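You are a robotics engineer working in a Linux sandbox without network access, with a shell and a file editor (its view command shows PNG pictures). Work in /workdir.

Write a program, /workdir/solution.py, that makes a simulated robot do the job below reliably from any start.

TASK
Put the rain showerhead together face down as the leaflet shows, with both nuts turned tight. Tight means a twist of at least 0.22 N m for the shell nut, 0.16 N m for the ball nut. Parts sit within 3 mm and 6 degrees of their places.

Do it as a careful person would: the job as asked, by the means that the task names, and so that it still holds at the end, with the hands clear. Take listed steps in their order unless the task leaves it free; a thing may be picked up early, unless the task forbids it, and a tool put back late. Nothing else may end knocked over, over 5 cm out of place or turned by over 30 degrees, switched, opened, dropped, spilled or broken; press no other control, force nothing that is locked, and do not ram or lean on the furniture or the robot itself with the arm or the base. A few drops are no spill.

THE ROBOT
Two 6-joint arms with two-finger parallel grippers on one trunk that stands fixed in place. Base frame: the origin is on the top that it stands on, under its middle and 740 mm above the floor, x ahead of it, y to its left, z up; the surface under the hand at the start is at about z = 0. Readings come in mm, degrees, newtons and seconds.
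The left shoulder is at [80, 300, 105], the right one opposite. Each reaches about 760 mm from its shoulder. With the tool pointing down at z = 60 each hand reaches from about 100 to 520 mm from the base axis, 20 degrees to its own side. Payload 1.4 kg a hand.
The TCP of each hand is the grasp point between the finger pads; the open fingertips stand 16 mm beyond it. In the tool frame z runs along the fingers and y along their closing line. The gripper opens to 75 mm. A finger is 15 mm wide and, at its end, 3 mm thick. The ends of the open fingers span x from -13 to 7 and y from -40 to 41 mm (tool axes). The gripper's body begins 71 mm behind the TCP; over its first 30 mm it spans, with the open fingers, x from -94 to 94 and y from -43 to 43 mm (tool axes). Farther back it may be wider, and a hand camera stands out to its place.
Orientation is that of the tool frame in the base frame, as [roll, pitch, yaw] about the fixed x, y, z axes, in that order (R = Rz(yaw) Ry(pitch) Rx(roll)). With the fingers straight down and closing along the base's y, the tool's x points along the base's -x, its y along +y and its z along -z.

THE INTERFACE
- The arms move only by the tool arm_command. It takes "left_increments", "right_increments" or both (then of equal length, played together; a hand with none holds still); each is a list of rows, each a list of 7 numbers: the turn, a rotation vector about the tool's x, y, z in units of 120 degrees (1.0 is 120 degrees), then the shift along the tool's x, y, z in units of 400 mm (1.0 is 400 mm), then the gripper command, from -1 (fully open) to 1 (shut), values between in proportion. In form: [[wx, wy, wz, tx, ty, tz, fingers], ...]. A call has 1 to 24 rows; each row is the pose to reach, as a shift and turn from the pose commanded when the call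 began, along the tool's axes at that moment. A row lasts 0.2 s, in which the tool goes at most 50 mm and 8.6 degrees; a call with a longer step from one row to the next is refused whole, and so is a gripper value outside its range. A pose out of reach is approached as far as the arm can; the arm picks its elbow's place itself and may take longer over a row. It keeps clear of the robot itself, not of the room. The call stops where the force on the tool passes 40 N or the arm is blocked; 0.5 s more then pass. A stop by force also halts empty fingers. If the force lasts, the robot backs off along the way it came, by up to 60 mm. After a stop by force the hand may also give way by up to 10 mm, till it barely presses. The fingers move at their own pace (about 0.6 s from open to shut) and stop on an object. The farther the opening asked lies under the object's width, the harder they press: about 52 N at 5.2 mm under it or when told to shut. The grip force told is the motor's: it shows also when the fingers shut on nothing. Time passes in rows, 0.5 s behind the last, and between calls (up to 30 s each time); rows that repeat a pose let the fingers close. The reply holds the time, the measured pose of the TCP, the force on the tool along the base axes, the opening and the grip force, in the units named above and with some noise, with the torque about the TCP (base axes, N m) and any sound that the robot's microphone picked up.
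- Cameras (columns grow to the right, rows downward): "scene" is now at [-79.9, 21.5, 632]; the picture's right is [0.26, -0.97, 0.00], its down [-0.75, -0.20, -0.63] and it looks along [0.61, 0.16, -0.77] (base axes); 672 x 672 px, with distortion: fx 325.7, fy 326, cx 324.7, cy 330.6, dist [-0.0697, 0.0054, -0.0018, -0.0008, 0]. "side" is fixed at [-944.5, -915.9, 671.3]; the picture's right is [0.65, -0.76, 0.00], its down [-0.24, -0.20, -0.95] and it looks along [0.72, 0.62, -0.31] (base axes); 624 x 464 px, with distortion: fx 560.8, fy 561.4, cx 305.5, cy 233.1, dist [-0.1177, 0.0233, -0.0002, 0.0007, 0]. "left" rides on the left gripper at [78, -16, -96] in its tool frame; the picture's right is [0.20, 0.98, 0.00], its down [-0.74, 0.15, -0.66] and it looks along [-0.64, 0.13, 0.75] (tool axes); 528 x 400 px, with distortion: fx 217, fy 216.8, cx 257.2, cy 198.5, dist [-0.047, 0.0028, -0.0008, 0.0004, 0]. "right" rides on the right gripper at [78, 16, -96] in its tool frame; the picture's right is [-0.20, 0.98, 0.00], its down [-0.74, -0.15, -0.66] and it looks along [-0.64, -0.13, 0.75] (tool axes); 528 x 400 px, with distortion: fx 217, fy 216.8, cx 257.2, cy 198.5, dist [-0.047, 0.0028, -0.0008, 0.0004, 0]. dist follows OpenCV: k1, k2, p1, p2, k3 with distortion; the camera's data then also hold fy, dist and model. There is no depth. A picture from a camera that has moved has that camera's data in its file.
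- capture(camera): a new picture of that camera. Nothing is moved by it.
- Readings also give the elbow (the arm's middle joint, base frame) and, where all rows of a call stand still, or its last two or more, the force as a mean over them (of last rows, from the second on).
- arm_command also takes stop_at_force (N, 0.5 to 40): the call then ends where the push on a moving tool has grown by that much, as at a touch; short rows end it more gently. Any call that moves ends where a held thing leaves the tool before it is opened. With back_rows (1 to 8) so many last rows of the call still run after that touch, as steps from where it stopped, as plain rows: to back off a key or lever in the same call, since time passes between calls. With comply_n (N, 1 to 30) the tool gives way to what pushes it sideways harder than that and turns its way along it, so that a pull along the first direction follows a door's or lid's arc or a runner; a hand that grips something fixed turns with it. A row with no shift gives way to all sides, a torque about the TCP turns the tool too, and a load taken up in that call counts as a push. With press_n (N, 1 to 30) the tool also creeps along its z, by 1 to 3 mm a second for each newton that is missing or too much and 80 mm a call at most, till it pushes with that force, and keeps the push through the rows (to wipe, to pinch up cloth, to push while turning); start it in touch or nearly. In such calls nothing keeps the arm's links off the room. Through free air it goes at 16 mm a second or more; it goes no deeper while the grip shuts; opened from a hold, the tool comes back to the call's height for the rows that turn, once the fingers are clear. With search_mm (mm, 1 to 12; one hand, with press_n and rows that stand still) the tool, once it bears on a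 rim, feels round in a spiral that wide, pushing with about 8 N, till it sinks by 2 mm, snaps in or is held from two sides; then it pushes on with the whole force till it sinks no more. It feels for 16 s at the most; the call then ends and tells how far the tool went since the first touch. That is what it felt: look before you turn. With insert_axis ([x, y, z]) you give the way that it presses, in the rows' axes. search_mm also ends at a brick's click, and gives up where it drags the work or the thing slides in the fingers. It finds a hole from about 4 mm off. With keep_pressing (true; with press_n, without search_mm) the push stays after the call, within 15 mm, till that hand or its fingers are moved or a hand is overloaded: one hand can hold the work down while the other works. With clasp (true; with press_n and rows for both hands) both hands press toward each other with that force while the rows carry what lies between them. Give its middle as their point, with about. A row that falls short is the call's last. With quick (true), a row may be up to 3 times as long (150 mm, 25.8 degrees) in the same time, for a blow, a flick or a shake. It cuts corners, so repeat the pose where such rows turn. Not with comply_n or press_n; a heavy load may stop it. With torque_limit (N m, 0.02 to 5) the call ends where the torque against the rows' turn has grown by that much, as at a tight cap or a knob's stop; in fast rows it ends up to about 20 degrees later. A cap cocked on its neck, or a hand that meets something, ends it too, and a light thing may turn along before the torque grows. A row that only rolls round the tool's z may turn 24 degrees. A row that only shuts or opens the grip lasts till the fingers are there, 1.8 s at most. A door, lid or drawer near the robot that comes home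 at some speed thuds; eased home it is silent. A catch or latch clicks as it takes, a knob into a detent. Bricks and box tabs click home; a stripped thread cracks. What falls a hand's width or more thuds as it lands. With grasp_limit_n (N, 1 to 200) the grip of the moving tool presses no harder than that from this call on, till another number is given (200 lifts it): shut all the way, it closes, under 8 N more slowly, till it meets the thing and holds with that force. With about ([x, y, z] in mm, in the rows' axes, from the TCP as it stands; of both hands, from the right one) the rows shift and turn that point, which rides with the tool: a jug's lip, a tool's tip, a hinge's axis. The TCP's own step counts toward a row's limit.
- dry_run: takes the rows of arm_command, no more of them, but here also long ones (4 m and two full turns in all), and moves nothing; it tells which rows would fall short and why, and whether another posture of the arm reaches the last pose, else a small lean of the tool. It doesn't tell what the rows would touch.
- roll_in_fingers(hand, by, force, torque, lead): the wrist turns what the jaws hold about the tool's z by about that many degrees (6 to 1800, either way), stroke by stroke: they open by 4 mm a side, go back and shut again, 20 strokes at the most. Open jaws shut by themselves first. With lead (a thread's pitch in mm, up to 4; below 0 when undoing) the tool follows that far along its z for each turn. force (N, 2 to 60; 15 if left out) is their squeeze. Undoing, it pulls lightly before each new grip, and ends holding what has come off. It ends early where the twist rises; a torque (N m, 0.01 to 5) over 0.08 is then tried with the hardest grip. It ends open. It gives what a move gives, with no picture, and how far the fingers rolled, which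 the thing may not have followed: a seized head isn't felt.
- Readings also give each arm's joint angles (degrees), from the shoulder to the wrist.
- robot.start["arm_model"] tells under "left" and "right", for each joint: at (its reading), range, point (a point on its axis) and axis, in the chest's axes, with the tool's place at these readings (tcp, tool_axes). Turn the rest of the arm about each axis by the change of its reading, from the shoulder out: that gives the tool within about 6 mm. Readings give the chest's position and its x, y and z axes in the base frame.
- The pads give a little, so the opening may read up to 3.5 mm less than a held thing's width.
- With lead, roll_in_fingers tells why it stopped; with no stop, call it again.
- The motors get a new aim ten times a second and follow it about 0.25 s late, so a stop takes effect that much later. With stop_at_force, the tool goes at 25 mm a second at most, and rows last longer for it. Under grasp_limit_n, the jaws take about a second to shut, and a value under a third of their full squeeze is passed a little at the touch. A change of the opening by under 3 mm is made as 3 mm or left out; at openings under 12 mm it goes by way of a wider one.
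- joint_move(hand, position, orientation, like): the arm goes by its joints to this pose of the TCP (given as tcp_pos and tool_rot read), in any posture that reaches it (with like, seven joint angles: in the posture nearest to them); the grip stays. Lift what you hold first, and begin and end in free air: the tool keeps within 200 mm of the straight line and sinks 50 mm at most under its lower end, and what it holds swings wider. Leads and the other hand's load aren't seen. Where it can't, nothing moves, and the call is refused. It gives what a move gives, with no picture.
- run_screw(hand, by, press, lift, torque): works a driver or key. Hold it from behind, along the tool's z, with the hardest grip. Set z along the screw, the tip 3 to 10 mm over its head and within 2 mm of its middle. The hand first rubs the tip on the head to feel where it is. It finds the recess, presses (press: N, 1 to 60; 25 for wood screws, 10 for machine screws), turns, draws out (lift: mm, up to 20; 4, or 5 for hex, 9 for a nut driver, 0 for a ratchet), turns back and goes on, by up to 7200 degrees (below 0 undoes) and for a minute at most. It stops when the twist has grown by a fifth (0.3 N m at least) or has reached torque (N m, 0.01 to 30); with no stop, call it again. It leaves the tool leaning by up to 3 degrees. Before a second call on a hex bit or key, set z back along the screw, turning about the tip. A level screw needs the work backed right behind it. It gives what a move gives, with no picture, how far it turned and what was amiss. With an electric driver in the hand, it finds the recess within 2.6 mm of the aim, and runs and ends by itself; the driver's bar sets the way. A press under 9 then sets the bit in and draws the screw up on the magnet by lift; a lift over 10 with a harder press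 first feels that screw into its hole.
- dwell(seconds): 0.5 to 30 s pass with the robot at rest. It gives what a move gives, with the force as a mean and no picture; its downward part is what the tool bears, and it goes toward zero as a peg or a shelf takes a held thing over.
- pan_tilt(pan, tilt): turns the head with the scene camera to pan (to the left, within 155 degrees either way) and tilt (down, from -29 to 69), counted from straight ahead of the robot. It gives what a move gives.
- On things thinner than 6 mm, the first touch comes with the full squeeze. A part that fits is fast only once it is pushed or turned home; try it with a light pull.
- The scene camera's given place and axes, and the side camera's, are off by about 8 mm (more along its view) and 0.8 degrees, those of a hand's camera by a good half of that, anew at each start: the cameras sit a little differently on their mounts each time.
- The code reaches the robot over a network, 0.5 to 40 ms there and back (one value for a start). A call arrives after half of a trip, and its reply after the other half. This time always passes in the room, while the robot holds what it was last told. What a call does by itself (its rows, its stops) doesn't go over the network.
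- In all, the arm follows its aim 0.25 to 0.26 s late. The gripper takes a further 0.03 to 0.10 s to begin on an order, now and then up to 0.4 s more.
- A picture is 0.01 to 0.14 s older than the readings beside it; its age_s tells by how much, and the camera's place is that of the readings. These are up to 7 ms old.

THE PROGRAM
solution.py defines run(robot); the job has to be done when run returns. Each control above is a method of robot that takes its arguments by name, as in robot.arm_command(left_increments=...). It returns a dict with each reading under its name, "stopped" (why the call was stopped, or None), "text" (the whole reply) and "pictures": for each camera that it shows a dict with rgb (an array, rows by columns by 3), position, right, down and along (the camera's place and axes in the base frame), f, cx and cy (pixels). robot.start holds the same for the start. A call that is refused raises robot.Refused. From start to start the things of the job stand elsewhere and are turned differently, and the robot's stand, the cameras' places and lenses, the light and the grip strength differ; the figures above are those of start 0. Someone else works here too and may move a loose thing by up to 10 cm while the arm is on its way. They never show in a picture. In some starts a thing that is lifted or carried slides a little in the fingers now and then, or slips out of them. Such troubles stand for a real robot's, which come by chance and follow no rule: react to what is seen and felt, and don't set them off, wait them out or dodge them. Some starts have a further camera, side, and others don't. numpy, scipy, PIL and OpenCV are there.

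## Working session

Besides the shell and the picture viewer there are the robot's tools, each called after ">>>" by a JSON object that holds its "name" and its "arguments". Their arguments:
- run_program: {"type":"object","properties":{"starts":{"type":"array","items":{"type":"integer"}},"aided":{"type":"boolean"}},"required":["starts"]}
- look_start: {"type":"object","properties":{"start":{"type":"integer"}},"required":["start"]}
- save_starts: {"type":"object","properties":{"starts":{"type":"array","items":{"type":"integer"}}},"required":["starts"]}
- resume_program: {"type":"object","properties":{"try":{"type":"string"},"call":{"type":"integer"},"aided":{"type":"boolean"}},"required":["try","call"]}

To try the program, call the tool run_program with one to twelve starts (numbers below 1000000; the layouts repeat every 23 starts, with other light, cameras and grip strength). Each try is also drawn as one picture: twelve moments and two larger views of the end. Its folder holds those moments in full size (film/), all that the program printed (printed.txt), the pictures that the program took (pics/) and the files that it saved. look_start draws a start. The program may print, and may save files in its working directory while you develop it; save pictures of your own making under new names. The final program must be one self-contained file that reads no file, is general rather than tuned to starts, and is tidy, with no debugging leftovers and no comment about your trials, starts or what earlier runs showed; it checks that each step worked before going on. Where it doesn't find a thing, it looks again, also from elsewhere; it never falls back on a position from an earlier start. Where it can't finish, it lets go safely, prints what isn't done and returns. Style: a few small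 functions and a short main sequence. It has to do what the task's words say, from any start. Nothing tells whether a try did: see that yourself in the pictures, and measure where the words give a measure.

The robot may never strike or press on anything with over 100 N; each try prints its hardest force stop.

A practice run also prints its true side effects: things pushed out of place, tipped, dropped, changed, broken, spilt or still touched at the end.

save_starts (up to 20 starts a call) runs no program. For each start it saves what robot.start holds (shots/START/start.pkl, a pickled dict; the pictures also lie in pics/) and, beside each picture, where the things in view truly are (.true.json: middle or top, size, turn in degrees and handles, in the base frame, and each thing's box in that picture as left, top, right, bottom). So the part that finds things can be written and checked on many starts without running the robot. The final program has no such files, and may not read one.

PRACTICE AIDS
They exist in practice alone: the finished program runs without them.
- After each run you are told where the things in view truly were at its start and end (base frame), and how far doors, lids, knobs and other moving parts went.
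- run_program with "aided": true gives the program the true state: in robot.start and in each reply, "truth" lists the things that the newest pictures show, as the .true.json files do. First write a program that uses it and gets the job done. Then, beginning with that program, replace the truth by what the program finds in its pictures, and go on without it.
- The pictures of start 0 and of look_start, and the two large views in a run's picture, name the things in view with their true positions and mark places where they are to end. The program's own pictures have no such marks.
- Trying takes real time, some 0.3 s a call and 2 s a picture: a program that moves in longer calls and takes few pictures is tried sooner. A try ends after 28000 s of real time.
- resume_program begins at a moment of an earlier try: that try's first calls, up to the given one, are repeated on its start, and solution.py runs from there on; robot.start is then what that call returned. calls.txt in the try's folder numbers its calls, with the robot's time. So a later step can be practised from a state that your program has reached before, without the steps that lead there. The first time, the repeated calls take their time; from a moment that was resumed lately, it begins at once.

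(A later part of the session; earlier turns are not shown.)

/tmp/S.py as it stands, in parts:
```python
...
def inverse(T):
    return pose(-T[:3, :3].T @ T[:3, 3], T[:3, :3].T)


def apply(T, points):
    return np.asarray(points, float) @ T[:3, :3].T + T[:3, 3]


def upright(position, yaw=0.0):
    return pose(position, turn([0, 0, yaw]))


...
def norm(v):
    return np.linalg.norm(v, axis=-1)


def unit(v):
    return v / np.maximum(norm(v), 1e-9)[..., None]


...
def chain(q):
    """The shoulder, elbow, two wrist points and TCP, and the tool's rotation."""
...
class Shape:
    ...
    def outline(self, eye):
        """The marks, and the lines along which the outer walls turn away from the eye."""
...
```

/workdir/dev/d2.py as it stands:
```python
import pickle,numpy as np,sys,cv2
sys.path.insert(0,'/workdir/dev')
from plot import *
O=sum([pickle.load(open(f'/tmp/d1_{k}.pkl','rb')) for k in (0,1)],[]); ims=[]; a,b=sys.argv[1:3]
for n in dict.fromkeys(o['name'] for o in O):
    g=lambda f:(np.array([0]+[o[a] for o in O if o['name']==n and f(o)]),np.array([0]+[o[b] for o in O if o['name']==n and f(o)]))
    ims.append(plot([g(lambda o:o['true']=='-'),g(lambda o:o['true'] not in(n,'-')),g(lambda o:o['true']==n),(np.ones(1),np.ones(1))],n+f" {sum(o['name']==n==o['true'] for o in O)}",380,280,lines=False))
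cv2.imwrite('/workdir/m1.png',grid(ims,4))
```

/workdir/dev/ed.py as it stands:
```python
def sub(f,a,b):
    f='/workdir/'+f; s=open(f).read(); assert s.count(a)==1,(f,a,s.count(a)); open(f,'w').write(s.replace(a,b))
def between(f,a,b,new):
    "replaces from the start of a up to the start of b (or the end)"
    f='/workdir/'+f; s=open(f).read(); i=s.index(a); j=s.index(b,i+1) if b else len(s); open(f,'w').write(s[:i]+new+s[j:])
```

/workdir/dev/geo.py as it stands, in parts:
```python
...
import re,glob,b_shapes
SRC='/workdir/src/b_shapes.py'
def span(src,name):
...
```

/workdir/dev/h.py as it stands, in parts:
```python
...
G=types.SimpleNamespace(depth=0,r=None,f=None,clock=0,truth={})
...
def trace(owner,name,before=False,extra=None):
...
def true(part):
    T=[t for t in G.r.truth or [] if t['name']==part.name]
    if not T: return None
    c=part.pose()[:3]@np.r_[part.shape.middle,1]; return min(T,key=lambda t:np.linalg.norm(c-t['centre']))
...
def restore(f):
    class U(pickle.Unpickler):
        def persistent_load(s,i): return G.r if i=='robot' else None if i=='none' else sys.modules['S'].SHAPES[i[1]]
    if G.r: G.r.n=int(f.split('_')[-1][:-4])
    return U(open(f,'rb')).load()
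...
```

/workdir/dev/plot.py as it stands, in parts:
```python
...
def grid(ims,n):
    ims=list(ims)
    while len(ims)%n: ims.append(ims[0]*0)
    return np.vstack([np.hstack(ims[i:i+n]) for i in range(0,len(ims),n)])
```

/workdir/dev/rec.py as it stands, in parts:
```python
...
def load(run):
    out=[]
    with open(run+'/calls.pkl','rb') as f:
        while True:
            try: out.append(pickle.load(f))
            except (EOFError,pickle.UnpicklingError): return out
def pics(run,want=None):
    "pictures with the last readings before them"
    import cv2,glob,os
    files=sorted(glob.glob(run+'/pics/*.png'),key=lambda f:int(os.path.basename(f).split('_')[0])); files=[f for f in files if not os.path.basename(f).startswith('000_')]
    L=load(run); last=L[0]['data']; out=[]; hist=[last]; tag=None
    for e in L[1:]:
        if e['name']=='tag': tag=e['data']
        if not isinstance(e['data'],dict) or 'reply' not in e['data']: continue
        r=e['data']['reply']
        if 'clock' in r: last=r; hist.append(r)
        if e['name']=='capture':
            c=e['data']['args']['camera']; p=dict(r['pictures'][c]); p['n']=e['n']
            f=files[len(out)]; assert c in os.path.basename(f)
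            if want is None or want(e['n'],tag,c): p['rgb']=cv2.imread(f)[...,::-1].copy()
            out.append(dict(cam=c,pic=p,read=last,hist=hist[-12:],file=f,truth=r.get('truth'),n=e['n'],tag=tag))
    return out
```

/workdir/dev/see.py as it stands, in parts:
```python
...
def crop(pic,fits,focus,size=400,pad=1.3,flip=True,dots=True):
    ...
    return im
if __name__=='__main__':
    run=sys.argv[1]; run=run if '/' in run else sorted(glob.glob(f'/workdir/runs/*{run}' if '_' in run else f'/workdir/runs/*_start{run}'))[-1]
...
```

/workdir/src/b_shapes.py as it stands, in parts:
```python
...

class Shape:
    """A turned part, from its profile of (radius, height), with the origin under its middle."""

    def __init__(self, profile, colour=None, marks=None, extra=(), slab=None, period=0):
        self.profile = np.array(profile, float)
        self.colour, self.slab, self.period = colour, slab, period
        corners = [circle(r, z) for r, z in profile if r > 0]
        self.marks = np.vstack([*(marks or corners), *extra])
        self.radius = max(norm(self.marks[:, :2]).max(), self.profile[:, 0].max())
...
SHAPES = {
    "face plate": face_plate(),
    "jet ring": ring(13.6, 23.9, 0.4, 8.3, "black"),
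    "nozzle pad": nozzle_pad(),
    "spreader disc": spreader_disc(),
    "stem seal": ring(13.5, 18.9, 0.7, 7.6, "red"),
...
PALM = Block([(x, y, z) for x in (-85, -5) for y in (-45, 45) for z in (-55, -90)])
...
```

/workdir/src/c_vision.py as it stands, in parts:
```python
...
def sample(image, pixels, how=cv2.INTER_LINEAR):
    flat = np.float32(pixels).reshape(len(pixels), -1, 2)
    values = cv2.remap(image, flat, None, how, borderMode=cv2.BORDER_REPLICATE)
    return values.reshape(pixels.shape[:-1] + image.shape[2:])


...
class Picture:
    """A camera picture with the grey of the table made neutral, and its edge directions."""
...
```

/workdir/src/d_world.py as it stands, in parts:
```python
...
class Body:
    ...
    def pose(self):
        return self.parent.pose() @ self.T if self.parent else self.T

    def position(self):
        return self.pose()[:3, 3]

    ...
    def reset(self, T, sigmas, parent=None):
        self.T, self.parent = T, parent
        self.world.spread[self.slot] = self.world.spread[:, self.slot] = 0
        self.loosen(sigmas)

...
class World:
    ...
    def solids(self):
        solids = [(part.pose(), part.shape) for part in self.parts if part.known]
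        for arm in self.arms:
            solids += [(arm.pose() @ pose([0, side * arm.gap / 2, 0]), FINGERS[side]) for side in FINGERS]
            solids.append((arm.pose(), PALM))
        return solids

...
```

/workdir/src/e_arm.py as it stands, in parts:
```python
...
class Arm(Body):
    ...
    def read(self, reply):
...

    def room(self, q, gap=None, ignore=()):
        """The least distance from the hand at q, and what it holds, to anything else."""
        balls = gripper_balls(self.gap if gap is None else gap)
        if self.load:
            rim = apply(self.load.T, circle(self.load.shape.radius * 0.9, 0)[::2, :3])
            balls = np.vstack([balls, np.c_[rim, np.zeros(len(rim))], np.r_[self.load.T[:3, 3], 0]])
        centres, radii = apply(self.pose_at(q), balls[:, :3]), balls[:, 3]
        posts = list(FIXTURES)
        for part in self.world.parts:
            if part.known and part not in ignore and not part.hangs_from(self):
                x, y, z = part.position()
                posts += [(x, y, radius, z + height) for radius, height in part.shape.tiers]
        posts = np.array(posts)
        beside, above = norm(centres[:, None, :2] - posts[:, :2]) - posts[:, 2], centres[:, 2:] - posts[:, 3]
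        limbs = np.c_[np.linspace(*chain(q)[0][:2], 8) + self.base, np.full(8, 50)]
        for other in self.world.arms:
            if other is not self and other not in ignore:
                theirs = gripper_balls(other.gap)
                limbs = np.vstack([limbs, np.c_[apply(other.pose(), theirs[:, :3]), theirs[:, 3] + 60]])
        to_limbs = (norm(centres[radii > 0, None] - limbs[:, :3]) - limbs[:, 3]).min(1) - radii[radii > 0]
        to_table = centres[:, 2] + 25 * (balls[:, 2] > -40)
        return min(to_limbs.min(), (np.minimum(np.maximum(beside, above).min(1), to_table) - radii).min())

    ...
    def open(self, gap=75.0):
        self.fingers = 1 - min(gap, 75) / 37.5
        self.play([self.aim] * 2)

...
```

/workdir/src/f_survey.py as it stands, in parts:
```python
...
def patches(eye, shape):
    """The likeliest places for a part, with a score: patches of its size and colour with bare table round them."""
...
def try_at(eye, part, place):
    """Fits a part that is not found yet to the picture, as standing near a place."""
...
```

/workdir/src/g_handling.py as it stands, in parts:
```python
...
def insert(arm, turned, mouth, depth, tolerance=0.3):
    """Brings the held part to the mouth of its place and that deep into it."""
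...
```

```bash
cd /workdir && cat > dev/sv.py <<'E'
import sys,re,glob,numpy as np
for d in sorted(glob.glob(f'/workdir/runs/{sys.argv[1]}_start*')):
    t=open(d+'/trace.txt').read(); L=t.strip().split('\n'); print(d[-11:],[l for l in L if 'SURV' in l or 'TEXT' in l])
    E=[]
    for l in L[-18:-1]:
        v=re.findall(r'\[([^\]]*)\]',l); v=[np.array(x.split(),float) for x in v]
        if len(v)>1 and 'True' in l: E.append(v[0]-v[1])
        else: print('  ',l)
    E=np.array(E); print('  ',np.median(E,0).round(1),np.linalg.norm(E-np.median(E,0),axis=1).round())
    print('  ',[(l.split()[0],l.split()[4]) for l in L if 'FOUND' in l and int(l.split()[0])>13])
E
python dev/sv.py 039; grep -v travel runs/039_start18/trace.txt | cut -c1-260 | sed -n 1,45p
```

```text
039_start14 ['  34   48 SURVEYED ()']
    100  122 True ball nut: est [773.5 223.7  15.9] tilt 0.0
   [ 0.8 -3.1 -0.2] [ 1.  3.  2.  4.  0.  3.  1.  2.  3.  3.  5.  2.  1.  3. 31.  4.]
   [('14', 'plate:'), ('14', 'ring:'), ('18', 'disc:'), ('31', 'joint:')]
039_start18 ['  51   72 SURVEYED ()']
    115  138 True ball nut: est [405.3 859.9  15.9] tilt 0.0
   [-0.1  0.6 -0.2] [  0. 676.   2.   1.   1.   1.   1.   1.   0.   1.   1.   0.   1.   0.
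   0.   1.]
   [('14', 'joint:'), ('18', 'ring:'), ('20', 'shell:'), ('42', 'disc:'), ('42', 'strainer:'), ('50', 'nut:')]
039_start19 ['  38   51 SURVEYED ()']
    103  119 True ball nut: est [509.7 562.6  15.9] tilt 0.0
   [-3.8 12.8 -0.2] [  3.   2.   7.   6.   1.   7.   1.   5.   7.   3.   9.   7.   6.   6.
 278.   3.]
   [('18', 'pad:'), ('20', 'nut:'), ('38', 'joint:')]
/039_start2 ['  34   50 SURVEYED ()']
     98  114 True ball nut: est [393.9 324.9  15.9] tilt 0.0
   [ 1.7 -1.4 -0.2] [  0.   2.   1.   1.   2.   2.   1.   1.   1.   1.   2.   2.   1. 120.
   1.   2.]
   [('14', 'plate:'), ('18', 'pad:'), ('18', 'seat:'), ('27', 'pad:'), ('29', 'pad:'), ('29', 'pad:')]
/039_start4 ['  57   74 SURVEYED ()']
    122  142 True ball nut: est [  75.7 -412.5   15.9] tilt 0.0
   [ 1.3 -3.9 -0.2] [1. 2. 1. 1. 4. 4. 1. 5. 2. 1. 5. 3. 2. 4. 7. 6.]
   [('14', 'ring:'), ('18', 'shell:'), ('22', 'nut:'), ('56', 'joint:')]
/039_start9 ['  49   65 SURVEYED ()']
   [ 1.5  2.9 -0.1] [  0.   2.   1.   2.   1.   1.   1.   2.   2.   1.   2.   1.   2.   2.
 630.   1.   1.]
   [('14', 'ring:'), ('18', 'shell:'), ('48', 'joint:')]
   0    0 >survey .
   1    1  >calibrate_mount L
   6    7  >calibrate_mount R
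  12   14  FOUND face plate: est [298.8 258.9  38. ] tilt 0.0 true [297 252  38] y179 t0
  12   14  FOUND nozzle pad: est [464.1 123.    9.8] tilt 0.0 true [461 116  10] y-28 t0
  12   14  FOUND nozzle pad: est [ 424.  -112.5    9.8] tilt 0.0 true [ 420 -115   10] y47 t0
  12   14  FOUND nozzle pad: est [349.5   9.9   9.8] tilt 0.0 true [346   7  10] y79 t0
  12   14  FOUND nozzle pad: est [250.1  23.4   9.7] tilt 0.0 true [247  20  10] y160 t0
  12   14  FOUND nozzle pad: est [ 543.8 -118.4    9.8] tilt 0.0 true [ 536 -122   10] y158 t0
  12   14  FOUND nozzle pad: est [434.9  -2.9   9.7] tilt 0.0 true [429  -8  10] y-165 t0
  12   14  FOUND stem seal: est [446.3 335.3   3.8] tilt 0.0 true [442 325   4] y-74 t0
  12   14  FOUND shell nut: est [393.1 585.4   5.1] tilt 0.0 true [386 565   5] y-9 t0
  12   14  FOUND flow limiter: est [544.2 326.6   5.6] tilt 0.0 true [539 317   6] y-93 t0
  12   14  FOUND ball seat: est [ 75.  164.5   4.6] tilt 0.0 true [ 75 160   5] y-150 t0
  14   18  look S baseat:0.87/0 stseal:0.75/1 fllimi:0.89/0 #shnut:0.88/31 nopad:0.73/0 nopad:0.82/1 nopad:0.77/0 nopad:0.84/0 nopad:0.83/0 nopad:0.90/1
  14   18  FOUND ball joint: est [281.1 472.7  19.3] tilt 0.0 true [277 461  20] y157 t0
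  16   20  look S baseat:0.88/1 nopad:0.81/1 nopad:0.82/0 nopad:0.74/1 nopad:0.79/0 nopad:0.84/1 nopad:0.83/0
  18   23  look L stseal:0.80/2 nopad:0.72/3 nopad:0.92/4 nopad:0.60/1 faplat:0.79/3 bajoin:0.77/4
  18   23  FOUND jet ring: est [ 446.6 -230.6    4.2] tilt 0.0 true [386 439   4] y-130 t0
  20   26  look L nopad:0.85/3 nopad:0.75/1 nopad:0.75/1 nopad:0.71/3 nopad:0.83/1 faplat:0.79/1 bajoin:0.51/1
  20   26  FOUND back shell: est [435.6 716.5  17.5] tilt 0.0 true [440 711  17] y-2 t0
  22   30  look L nopad:0.72/1 nopad:0.76/1 nopad:0.67/1 nopad:0.65/2 nopad:0.57/1 faplat:0.70/2
  24   34  look L stseal:0.83/3 fllimi:0.85/0 shnut:0.73/24 nopad:0.85/12 faplat:0.78/2 bajoin:0.64/2
  27   39  look R nopad:0.73/4 nopad:0.81/2 nopad:0.98/0 nopad:0.61/3 #jering:0.10/2
  29   42  look R nopad:0.84/1 nopad:0.86/1 nopad:0.83/1 nopad:0.65/0 nopad:0.87/1 #jering:0.12/4
  31   45  look R nopad:0.72/0 nopad:0.63/3 nopad:0.97/0 nopad:0.77/1 nopad:0.61/1 nopad:0.69/1 #jering:0.08/1
  33   49  look R nopad:0.76/1 #jering:0.08/0
  34   51  >search .
  36   53   look S baseat:0.85/0 stseal:0.86/1 fllimi:0.89/1 shnut:0.85/19 nopad:0.73/0 nopad:0.80/0 nopad:0.74/1 nopad:0.69/0 nopad:0.77/1 nopad:0.72/0
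  38   55   look S baseat:0.83/0 stseal:0.90/1 fllimi:0.90/0 shnut:0.88/9 nopad:0.75/0 nopad:0.84/0 nopad:0.77/0 nopad:0.86/1 nopad:0.78/0 nopad:0.89/0
  40   57   look S baseat:0.87/0 nopad:0.79/0 nopad:0.81/0 nopad:0.74/0 nopad:0.77/0 nopad:0.84/0 nopad:0.83/0
  42   60   look L stseal:0.79/1 shnut:0.83/1 fllimi:0.88/1 faplat:0.78/2 bajoin:0.64/1 bashel:0.96/6
  42   60   FOUND spreader disc: est [115.4 486.7   7.1] tilt 0.0 true [117 486   7] y-136 t0
  42   60   FOUND inlet strainer: est [117.3 618.6   7.7] tilt 0.0 true [119 616   8] y-132 t0
  44   62   look S baseat:0.85/0 stseal:0.83/0 #instra:0.12/0/c0.0 fllimi:0.88/1 shnut:0.63/3/c0.6 nopad:0.73/0 nopad:0.81/0 nopad:0.83/0 nopad:0.74/0 nopad:0.74/0 nopad:0.84/0
  46   64   look L instra:0.63/1 shnut:0.83/1 spdisc:0.94/1 bajoin:0.76/0 bashel:0.94/2
  48   66   look S baseat:0.84/0 stseal:0.84/0 instra:0.59/6 fllimi:0.84/0 #shnut:0.33/1/c0.3 nopad:0.72/0 nopad:0.83/0 nopad:0.74/0 nopad:0.83/0 nopad:0.73/0 nopad:0.81/0
  50   69   look L instra:0.73/1 shnut:0.81/0 spdisc:0.92/1 bajoin:0.50/2 faplat:0.54/1
  50   69   FOUND ball nut: est [403.1 862.   15.9] tilt 0.0
  51   72 SURVEYED ()
  51   72 CHECKPOINT 51 
  53   74 look L stseal:0.85/1 instra:0.75/1 shnut:0.76/0 fllimi:0.82/0 spdisc:0.94/0 faplat:0.78/1 bajoin:0.65/0 bashel:0.88/0
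  55   74 look S baseat:0.86/0 stseal:0.86/0 #instra:0.13/8/c0.0 fllimi:0.86/0 #shnut:0.50/2/c0.4 nopad:0.72/0 nopad:0.81/0 nopad:0.75/0 nopad:0.84/0 nopad:0.70/0 nopad:0.85/0
  57   77 look L instra:0.65/0 shnut:0.82/0 spdisc:0.95/0 bajoin:0.79/0 bashel:0.93/1
  59   77 look S baseat:0.84/0 stseal:0.86/0 instra:0.61/3 fllimi:0.88/0 #shnut:0.35/0/c0.3 nopad:0.72/0 nopad:0.80/0 nopad:0.75/0 nopad:0.84/0 nopad:0.74/0 nopad:0.84/0
```

```bash
cd /workdir && python - <<'E'
import sys; sys.path.insert(0,'dev')
from ed import *
sub('src/b_shapes.py','''class Shape:''','''class Balls:
    """A solid made of balls (x, y, z, radius)."""

    def __init__(self, balls):
        self.balls = balls

    def hides(self, points, eye):
        balls = self.balls[norm(self.balls[:, :3] - eye) > 190]
        centres, rays = balls[:, :3] - eye, unit(points - eye)
        along = np.clip(rays @ centres.T, 0, norm(points - eye)[:, None])
        return np.any(norm(along[..., None] * rays[:, None] - centres) < balls[:, 3], axis=1)


class Shape:''')
sub('src/d_world.py','''            solids.append((arm.pose(), PALM))
''','''            solids += [(arm.pose(), PALM), (np.eye(4), arm.links())]
''')
sub('src/e_arm.py','''    def room(self, q''','''    def links(self):
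        joints = np.vstack([np.zeros(3), chain(self.q)[0][:4]]) + self.base
        joints = np.vstack([joints, apply(self.pose(), [(-44, 0, -105), (70, 0, -120)])])
        centres = np.linspace(joints[:-1], joints[1:], 8).reshape(-1, 3)
        return Balls(np.c_[centres, np.tile([55, 48, 48, 42, 42, 25], 8)])

    def room(self, q''')
E
cat > dev/d1.py <<'E'
import sys; sys.path.insert(0,'/workdir/dev')
from h import *
from rec import load,pics
import see
S=see.S; globals().update({k:v for k,v in vars(S).items() if k[0]!='_'})
out=[]; t0=time.time(); KINDS=sys.argv[2:]
for run in sorted(glob.glob('/workdir/runs/039_*'))[int(sys.argv[1])::2]:
    L=load(run); cams={e['n']:e['data'] for e in L if e['name']=='cam'}; ALL=[e['data'] for e in L if e['name']=='all'][0]
    w=restore(sorted(glob.glob(run+'/ck_*'),key=lambda f:int(f.split('_')[-1][:-4]))[-1]); G.r=types.SimpleNamespace(truth=ALL)
    for p in w.parts:
        t=true(p)
        if t and norm(p.position()[:2]-t['centre'][:2])>24: p.reset(upright(np.array(t['centre'])*[1,1,0]),[1]*6)
        if p.name=='ball nut' and not t and run.endswith('t4'): p.reset(upright([2000,0,0]),[1]*6)
    eye=types.SimpleNamespace(world=w,camera=w.head.camera)
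    for P in pics(run):
        if P['n'] not in cams: continue
        for a in w.arms: a.read(P['read'])
        eye.picture=pic=Picture(P['pic']); eye.camera.reset(cams[P['n']],[1,1,1,.1,.1,.1])
        for name in SHAPES:
            if KINDS and not any(k in name for k in KINDS): continue
            hid=[p for p in w.parts if p.name==name or p.shape.colour in(None,'white','black','brass','yellow')]; Ts=[p.T for p in hid]
            for p in hid: p.known=False
            p=[p for p in hid if p.name==name][0]
            for sc,place in patches(eye,p.shape):
                f=try_at(eye,p,place)
                if not f: continue
                k=np.argmin([norm(place-T[:3,3]) for T in Ts]); n=hid[k].name if norm(place-Ts[k][:3,3])<max(30,hid[k].shape.radius*(hid[k].name!=name)) else '-'
                out.append(dict(s=run[-2:],call=P['n'],cam=P['cam'],name=name,true=n,sc=sc,ag=f.agreement,col=f.colour,sur=f.surprise/30,score=f.score,place=place,n=len(f.marks),dist=norm(f.T[:3,3])/pic.focal[0]/4,im=see.crop(pic,[(0,1,f.T,f.marks)],[(0,1,f.T,f.marks)],110,2,P['cam']!='scene',0) if f.agreement>.4 or n==name else None))
            for p,T in zip(hid,Ts): p.reset(T,[1]*6); p.known=True
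pickle.dump(out,open(f'/tmp/d1_{sys.argv[1]}.pkl','wb')); print(time.time()-t0)
E
(python dev/d1.py 0 & python dev/d1.py 1; wait); python dev/d2.py sc ag
```

```text
292.64124727249146
301.6090421676636
```

View /workdir/m1.png

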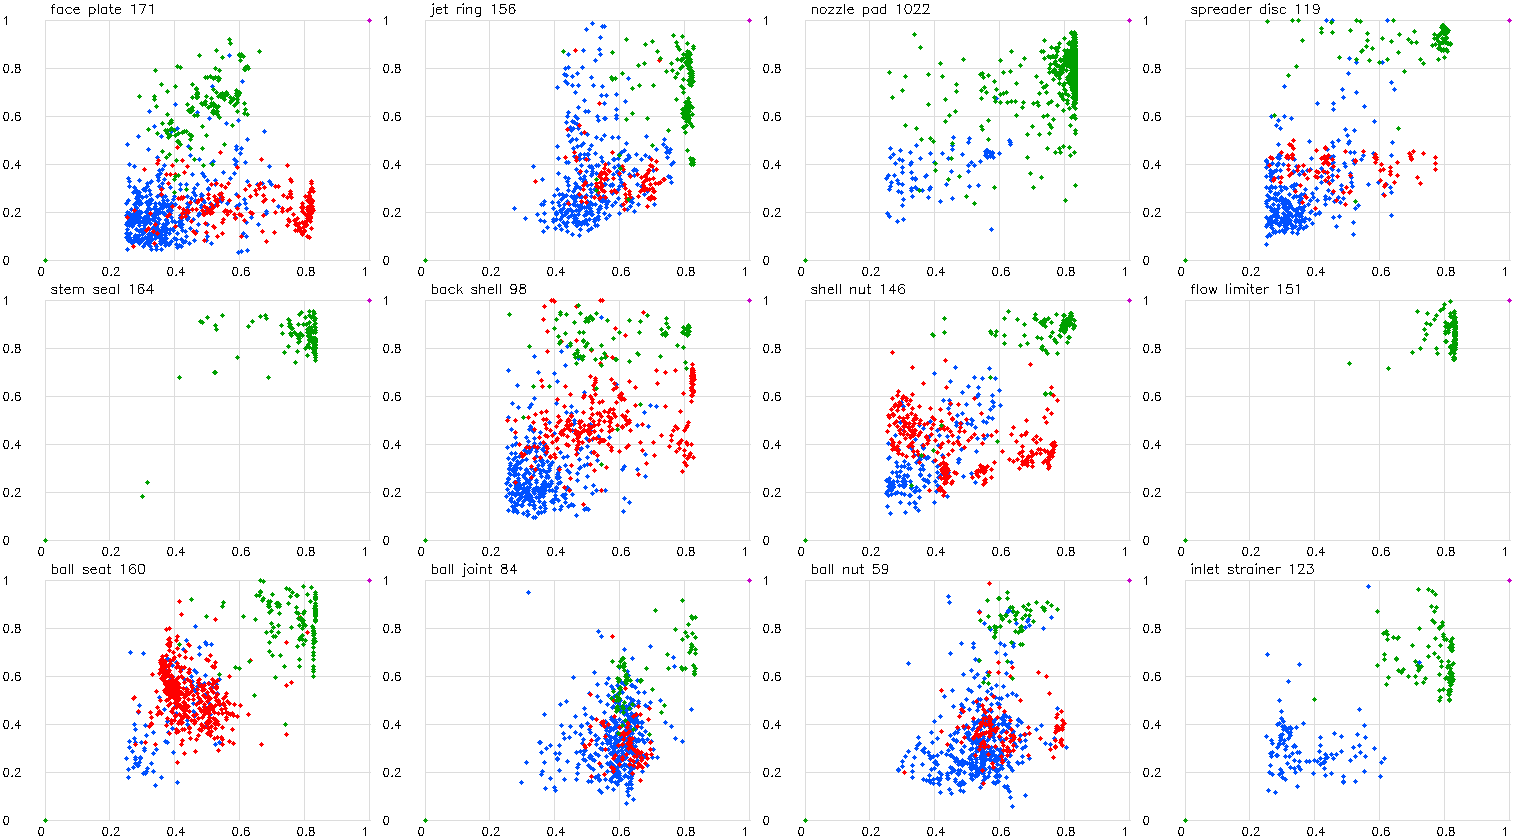

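```bash
cd /workdir && cat > dev/d3.py <<'E'
import pickle,numpy as np,sys,cv2,random
sys.path.insert(0,'/workdir/dev')
from plot import *
O=sum([pickle.load(open(f'/tmp/d1_{k}.pkl','rb')) for k in (0,1)],[]); ims=[]; random.seed(1)
for a in sys.argv[1:]:
    n,k=a.split(':'); X=[o for o in O if n in o['name'] and (o['true']==o['name'])==(k=='t') and o['im'] is not None]
    X=sorted(random.sample(X,16) if k=='t' else X,key=lambda o:-o['ag']-o['sc'])[:16]
    for o in X:
        im=o['im'].copy(); cv2.putText(im,f"{o['sc']:.2f} {o['ag']:.2f} {o['n']}",(1,10),0,.38,(0,255,255)); cv2.putText(im,f"{o['s']} {o['call']}{o['cam'][0]}",(1,106),0,.38,(0,255,255)); ims.append(im)
    ims+=[ims[0]*0]*(16-len(X))
cv2.imwrite('/workdir/m1.png',grid(ims,16))
E
python dev/d3.py joint:t joint:t joint:f "ball nut:t" "ball nut:f" jet:f plate:f back:f
```

```text
(no output)
```

View /workdir/m1.png

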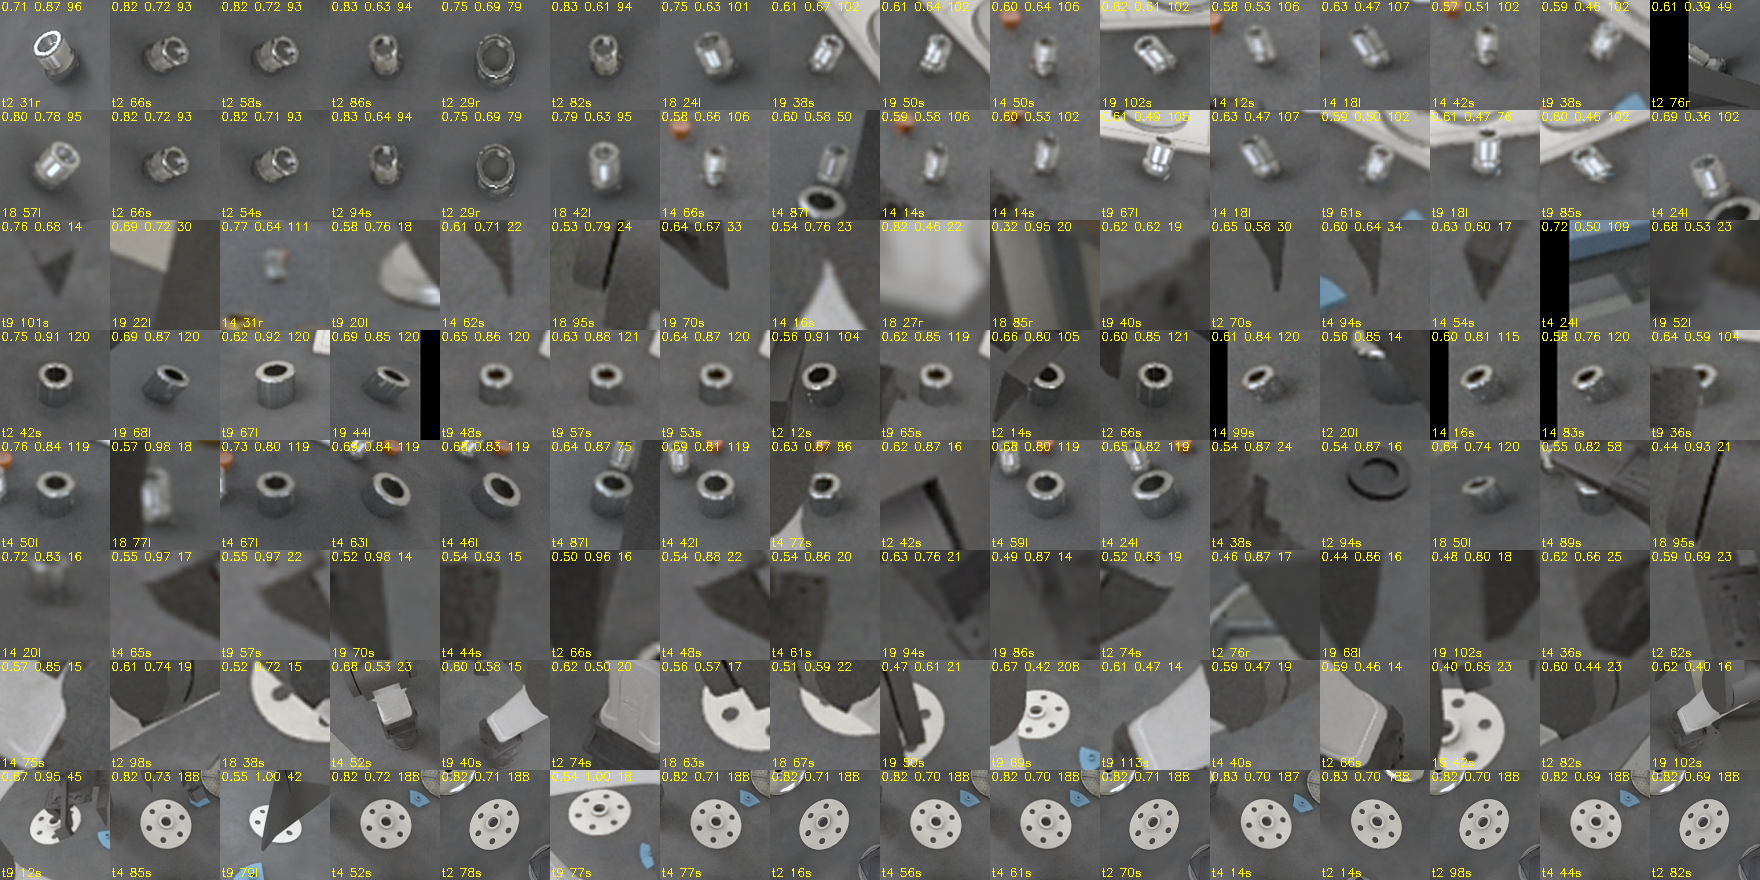

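```bash
cd /workdir && cat > dev/obs.py <<'E'
"usage: obs.py NAME runs... : closest views of a part with the current model overlaid"
import sys; sys.path.insert(0,'/workdir/dev')
from h import *
from rec import load,pics
from plot import grid
import see
S=see.S; globals().update({k:v for k,v in vars(S).items() if k[0]!='_'})
def observations(name,runs,maxd=330,count=60,only_ok=True):
    out=[]
    for run in sorted(sum([glob.glob(f'/workdir/runs/{r}*') for r in runs],[])):
        if not os.path.exists(run+'/calls.pkl'): continue
        F={}
        for e in load(run):
            if e['name']=='seen':
                for f in e['data']:
                    if f[0]==name and (f[1] or not only_ok) and norm(f[2][:3,3])<maxd and not any(norm(g[2][:3,3]-f[2][:3,3])<6 for g in F.values()): F[e['n']]=f
        out+=[(run,n,f) for n,f in F.items()]
    out.sort(key=lambda o:norm(o[2][2][:3,3])); out=[out[i] for i in np.unique((np.linspace(0,1,count)**1.3*(len(out)-1)).astype(int))]
    P={run:{p['n']:p['pic'] for p in pics(run,lambda n,t,c:any(o[:2]==(run,n) for o in out))} for run in {o[0] for o in out}}
    return [(run,n,Picture(P[run][n]),f) for run,n,f in out]
if __name__=='__main__':
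    name=[n for n in SHAPES if sys.argv[1] in n][0]; sh=SHAPES[name]; A=[];B=[]
    for run,n,pic,f in observations(name,sys.argv[2:],300,8):
        T=f[2]; eye=inverse(T)[:3,3]; M=sh.outline(eye); M=M[~sh.hides(M[:,:3],eye)]; g=[(0,1,T,M)]
        A.append(see.crop(pic,g,g,240,1.2,True,0)); B.append(see.crop(pic,g,g,240,1.2)); cv2.putText(A[-1],f'{run[14:17]}_{run[23:]} {n} {f[4]:.2f}',(2,12),0,.45,(0,255,255))
    cv2.imwrite('/workdir/m1.png',grid(A+B,len(A)))
E
python dev/obs.py joint 033 035 039; cp m1.png /tmp/a.png; python dev/obs.py back 023 028 039; python -c "
import cv2,numpy as np
a,b=cv2.imread('/tmp/a.png'),cv2.imread('/workdir/m1.png'); w=min(a.shape[1],b.shape[1]); cv2.imwrite('/workdir/m1.png',np.vstack([a[:,:w],b[:,:w]]))"
```

```text
Traceback (most recent call last):
  File "/workdir/dev/obs.py", line 23, in <module>
    for run,n,pic,f in observations(name,sys.argv[2:],300,8):
                       ~~~~~~~~~~~~^^^^^^^^^^^^^^^^^^^^^^^^^
  File "/workdir/dev/obs.py", line 19, in observations
    P={run:{p['n']:p['pic'] for p in pics(run,lambda n,t,c:any(o[:2]==(run,n) for o in out))} for run in {o[0] for o in out}}
                                     ~~~~^^^^^^^^^^^^^^^^^^^^^^^^^^^^^^^^^^^^^^^^^^^^^^^^^^^
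  File "/workdir/dev/rec.py", line 41, in pics
    f=files[len(out)]; assert c in os.path.basename(f)
                              ^^^^^^^^^^^^^^^^^^^^^^^^
AssertionError
Traceback (most recent call last):
  File "/workdir/dev/obs.py", line 23, in <module>
    for run,n,pic,f in observations(name,sys.argv[2:],300,8):
                       ~~~~~~~~~~~~^^^^^^^^^^^^^^^^^^^^^^^^^
  File "/workdir/dev/obs.py", line 19, in observations
    P={run:{p['n']:p['pic'] for p in pics(run,lambda n,t,c:any(o[:2]==(run,n) for o in out))} for run in {o[0] for o in out}}
                                     ~~~~^^^^^^^^^^^^^^^^^^^^^^^^^^^^^^^^^^^^^^^^^^^^^^^^^^^
  File "/workdir/dev/rec.py", line 41, in pics
    f=files[len(out)]; assert c in os.path.basename(f)
                              ^^^^^^^^^^^^^^^^^^^^^^^^
AssertionError
```

View /workdir/m1.png

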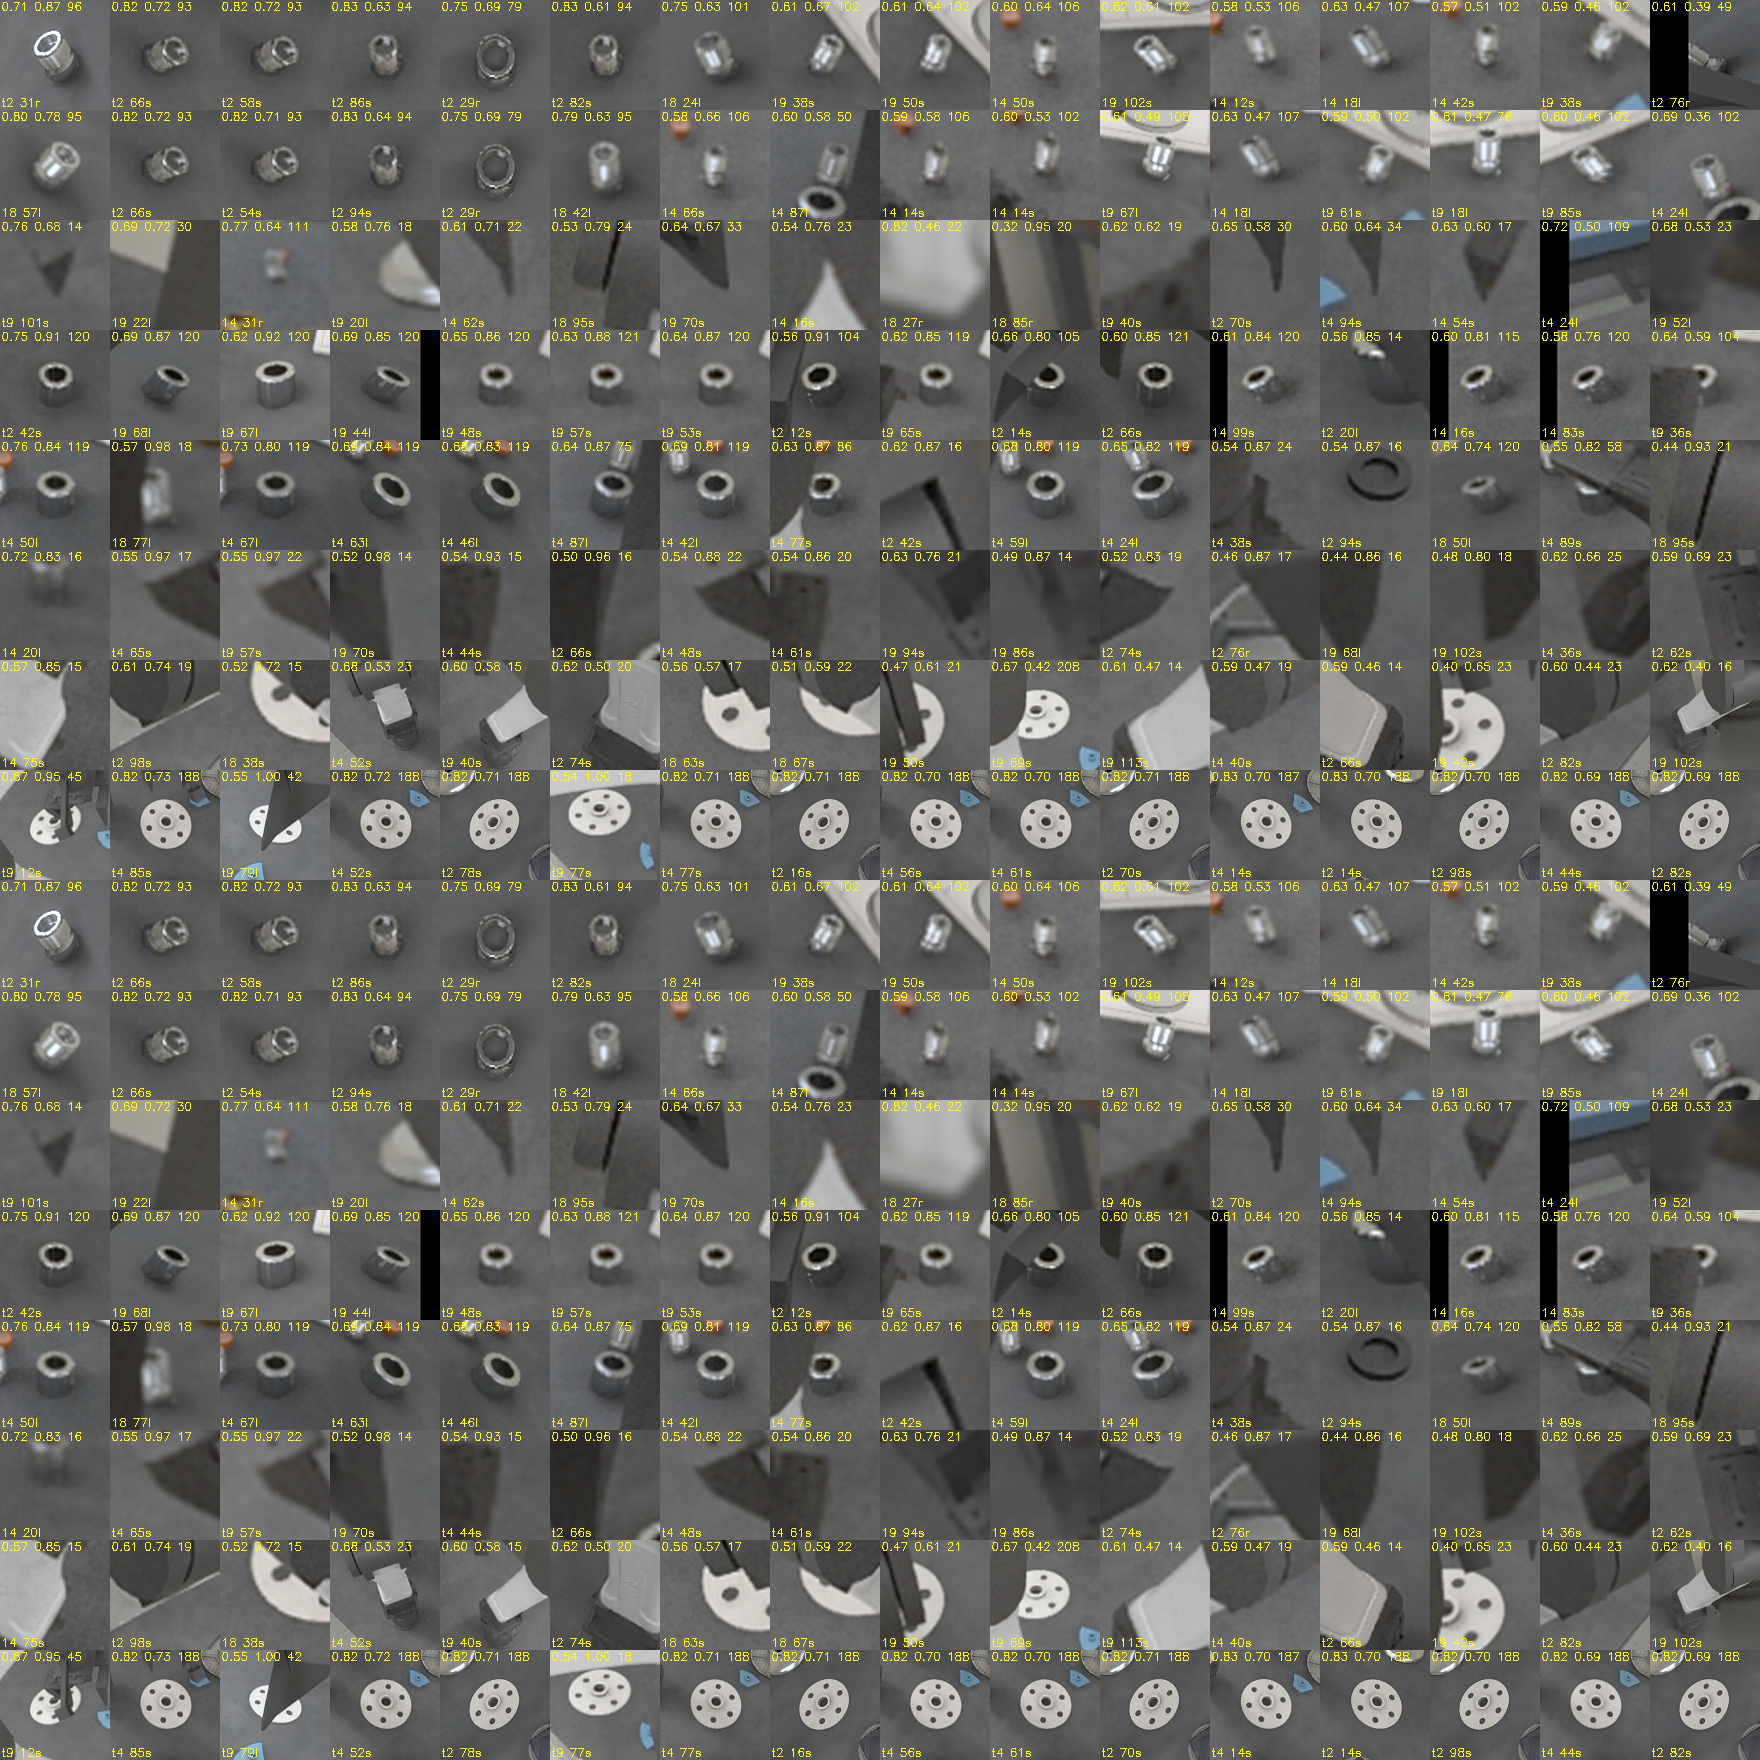

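```bash
cd /workdir && for r in 023 028 033 035; do ls runs/${r}_start13/pics/*.png | wc -l;  ls runs/${r}_start13/pics/ | grep png | head -12 | tr '\n' ' '; python -c "
import sys; sys.path.insert(0,'dev')
from rec import *
c=[(e['n'],e['data']['args']['camera'][0]) for e in load('runs/${r}_start13') if e['name']=='capture']; print(len(c),c[:8])"; done; ls runs/039_start2/pics | grep png| head -12 | tr '\n' ' '
```

```text
40
327_left.png 329_left.png 333_left.png 338_left.png 341_left.png 345_left.png 350_left.png 352_left.png 359_left.png 365_left.png 367_left.png 373_left.png 40 [(284, 'l'), (286, 'l'), (290, 'l'), (295, 'l'), (297, 'l'), (301, 'l'), (306, 'l'), (308, 'l')]
30
375_right.png 379_left.png 380_right.png 382_left.png 383_right.png 389_right.png 390_left.png 393_left.png 398_left.png 403_left.png 408_left.png 411_left.png 29 [(332, 'l'), (333, 'r'), (335, 'l'), (336, 'r'), (342, 'r'), (343, 'l'), (346, 'l'), (350, 'l')]
39
547_left.png 548_right.png 551_right.png 553_right.png 557_right.png 561_right.png 563_right.png 564_left.png 571_left.png 574_right.png 575_left.png 578_right.png 39 [(487, 'l'), (488, 'r'), (491, 'r'), (493, 'r'), (497, 'r'), (500, 'r'), (502, 'r'), (503, 'l')]
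43
627_right.png 631_left.png 633_left.png 638_left.png 642_left.png 644_left.png 645_right.png 650_left.png 651_right.png 654_left.png 655_right.png 658_left.png 42 [(567, 'l'), (569, 'l'), (574, 'l'), (578, 'l'), (580, 'l'), (581, 'r'), (586, 'l'), (587, 'r')]
000_left.png 000_right.png 000_scene.png 000_side.png 003_left.png 004_left.png 009_right.png 010_right.png 014_scene.png 016_scene.png 018_scene.png 020_left.png 
```

```bash
cd /workdir && python - <<'E'
import sys; sys.path.insert(0,'dev')
from ed import *
sub('dev/rec.py',"out=[]; hist=[last]; tag=None\n","out=[]; hist=[last]; tag=None; files=files[-sum(e['name']=='capture' for e in L):]\n")
E
tail -2 runs/039_start2/calls.txt | cut -c1-150; python dev/obs.py joint 033 035 039 && cp m1.png /tmp/a.png && python dev/obs.py back 023 028 039 && python -c "
import cv2,numpy as np
a,b=cv2.imread('/tmp/a.png'),cv2.imread('/workdir/m1.png'); w=min(a.shape[1],b.shape[1]); cv2.imwrite('/workdir/m1.png',np.vstack([a[:,:w],b[:,:w]]))" && echo ok
```

```text
97 115.6 s pan_tilt
98 115.6 s capture
ok
```

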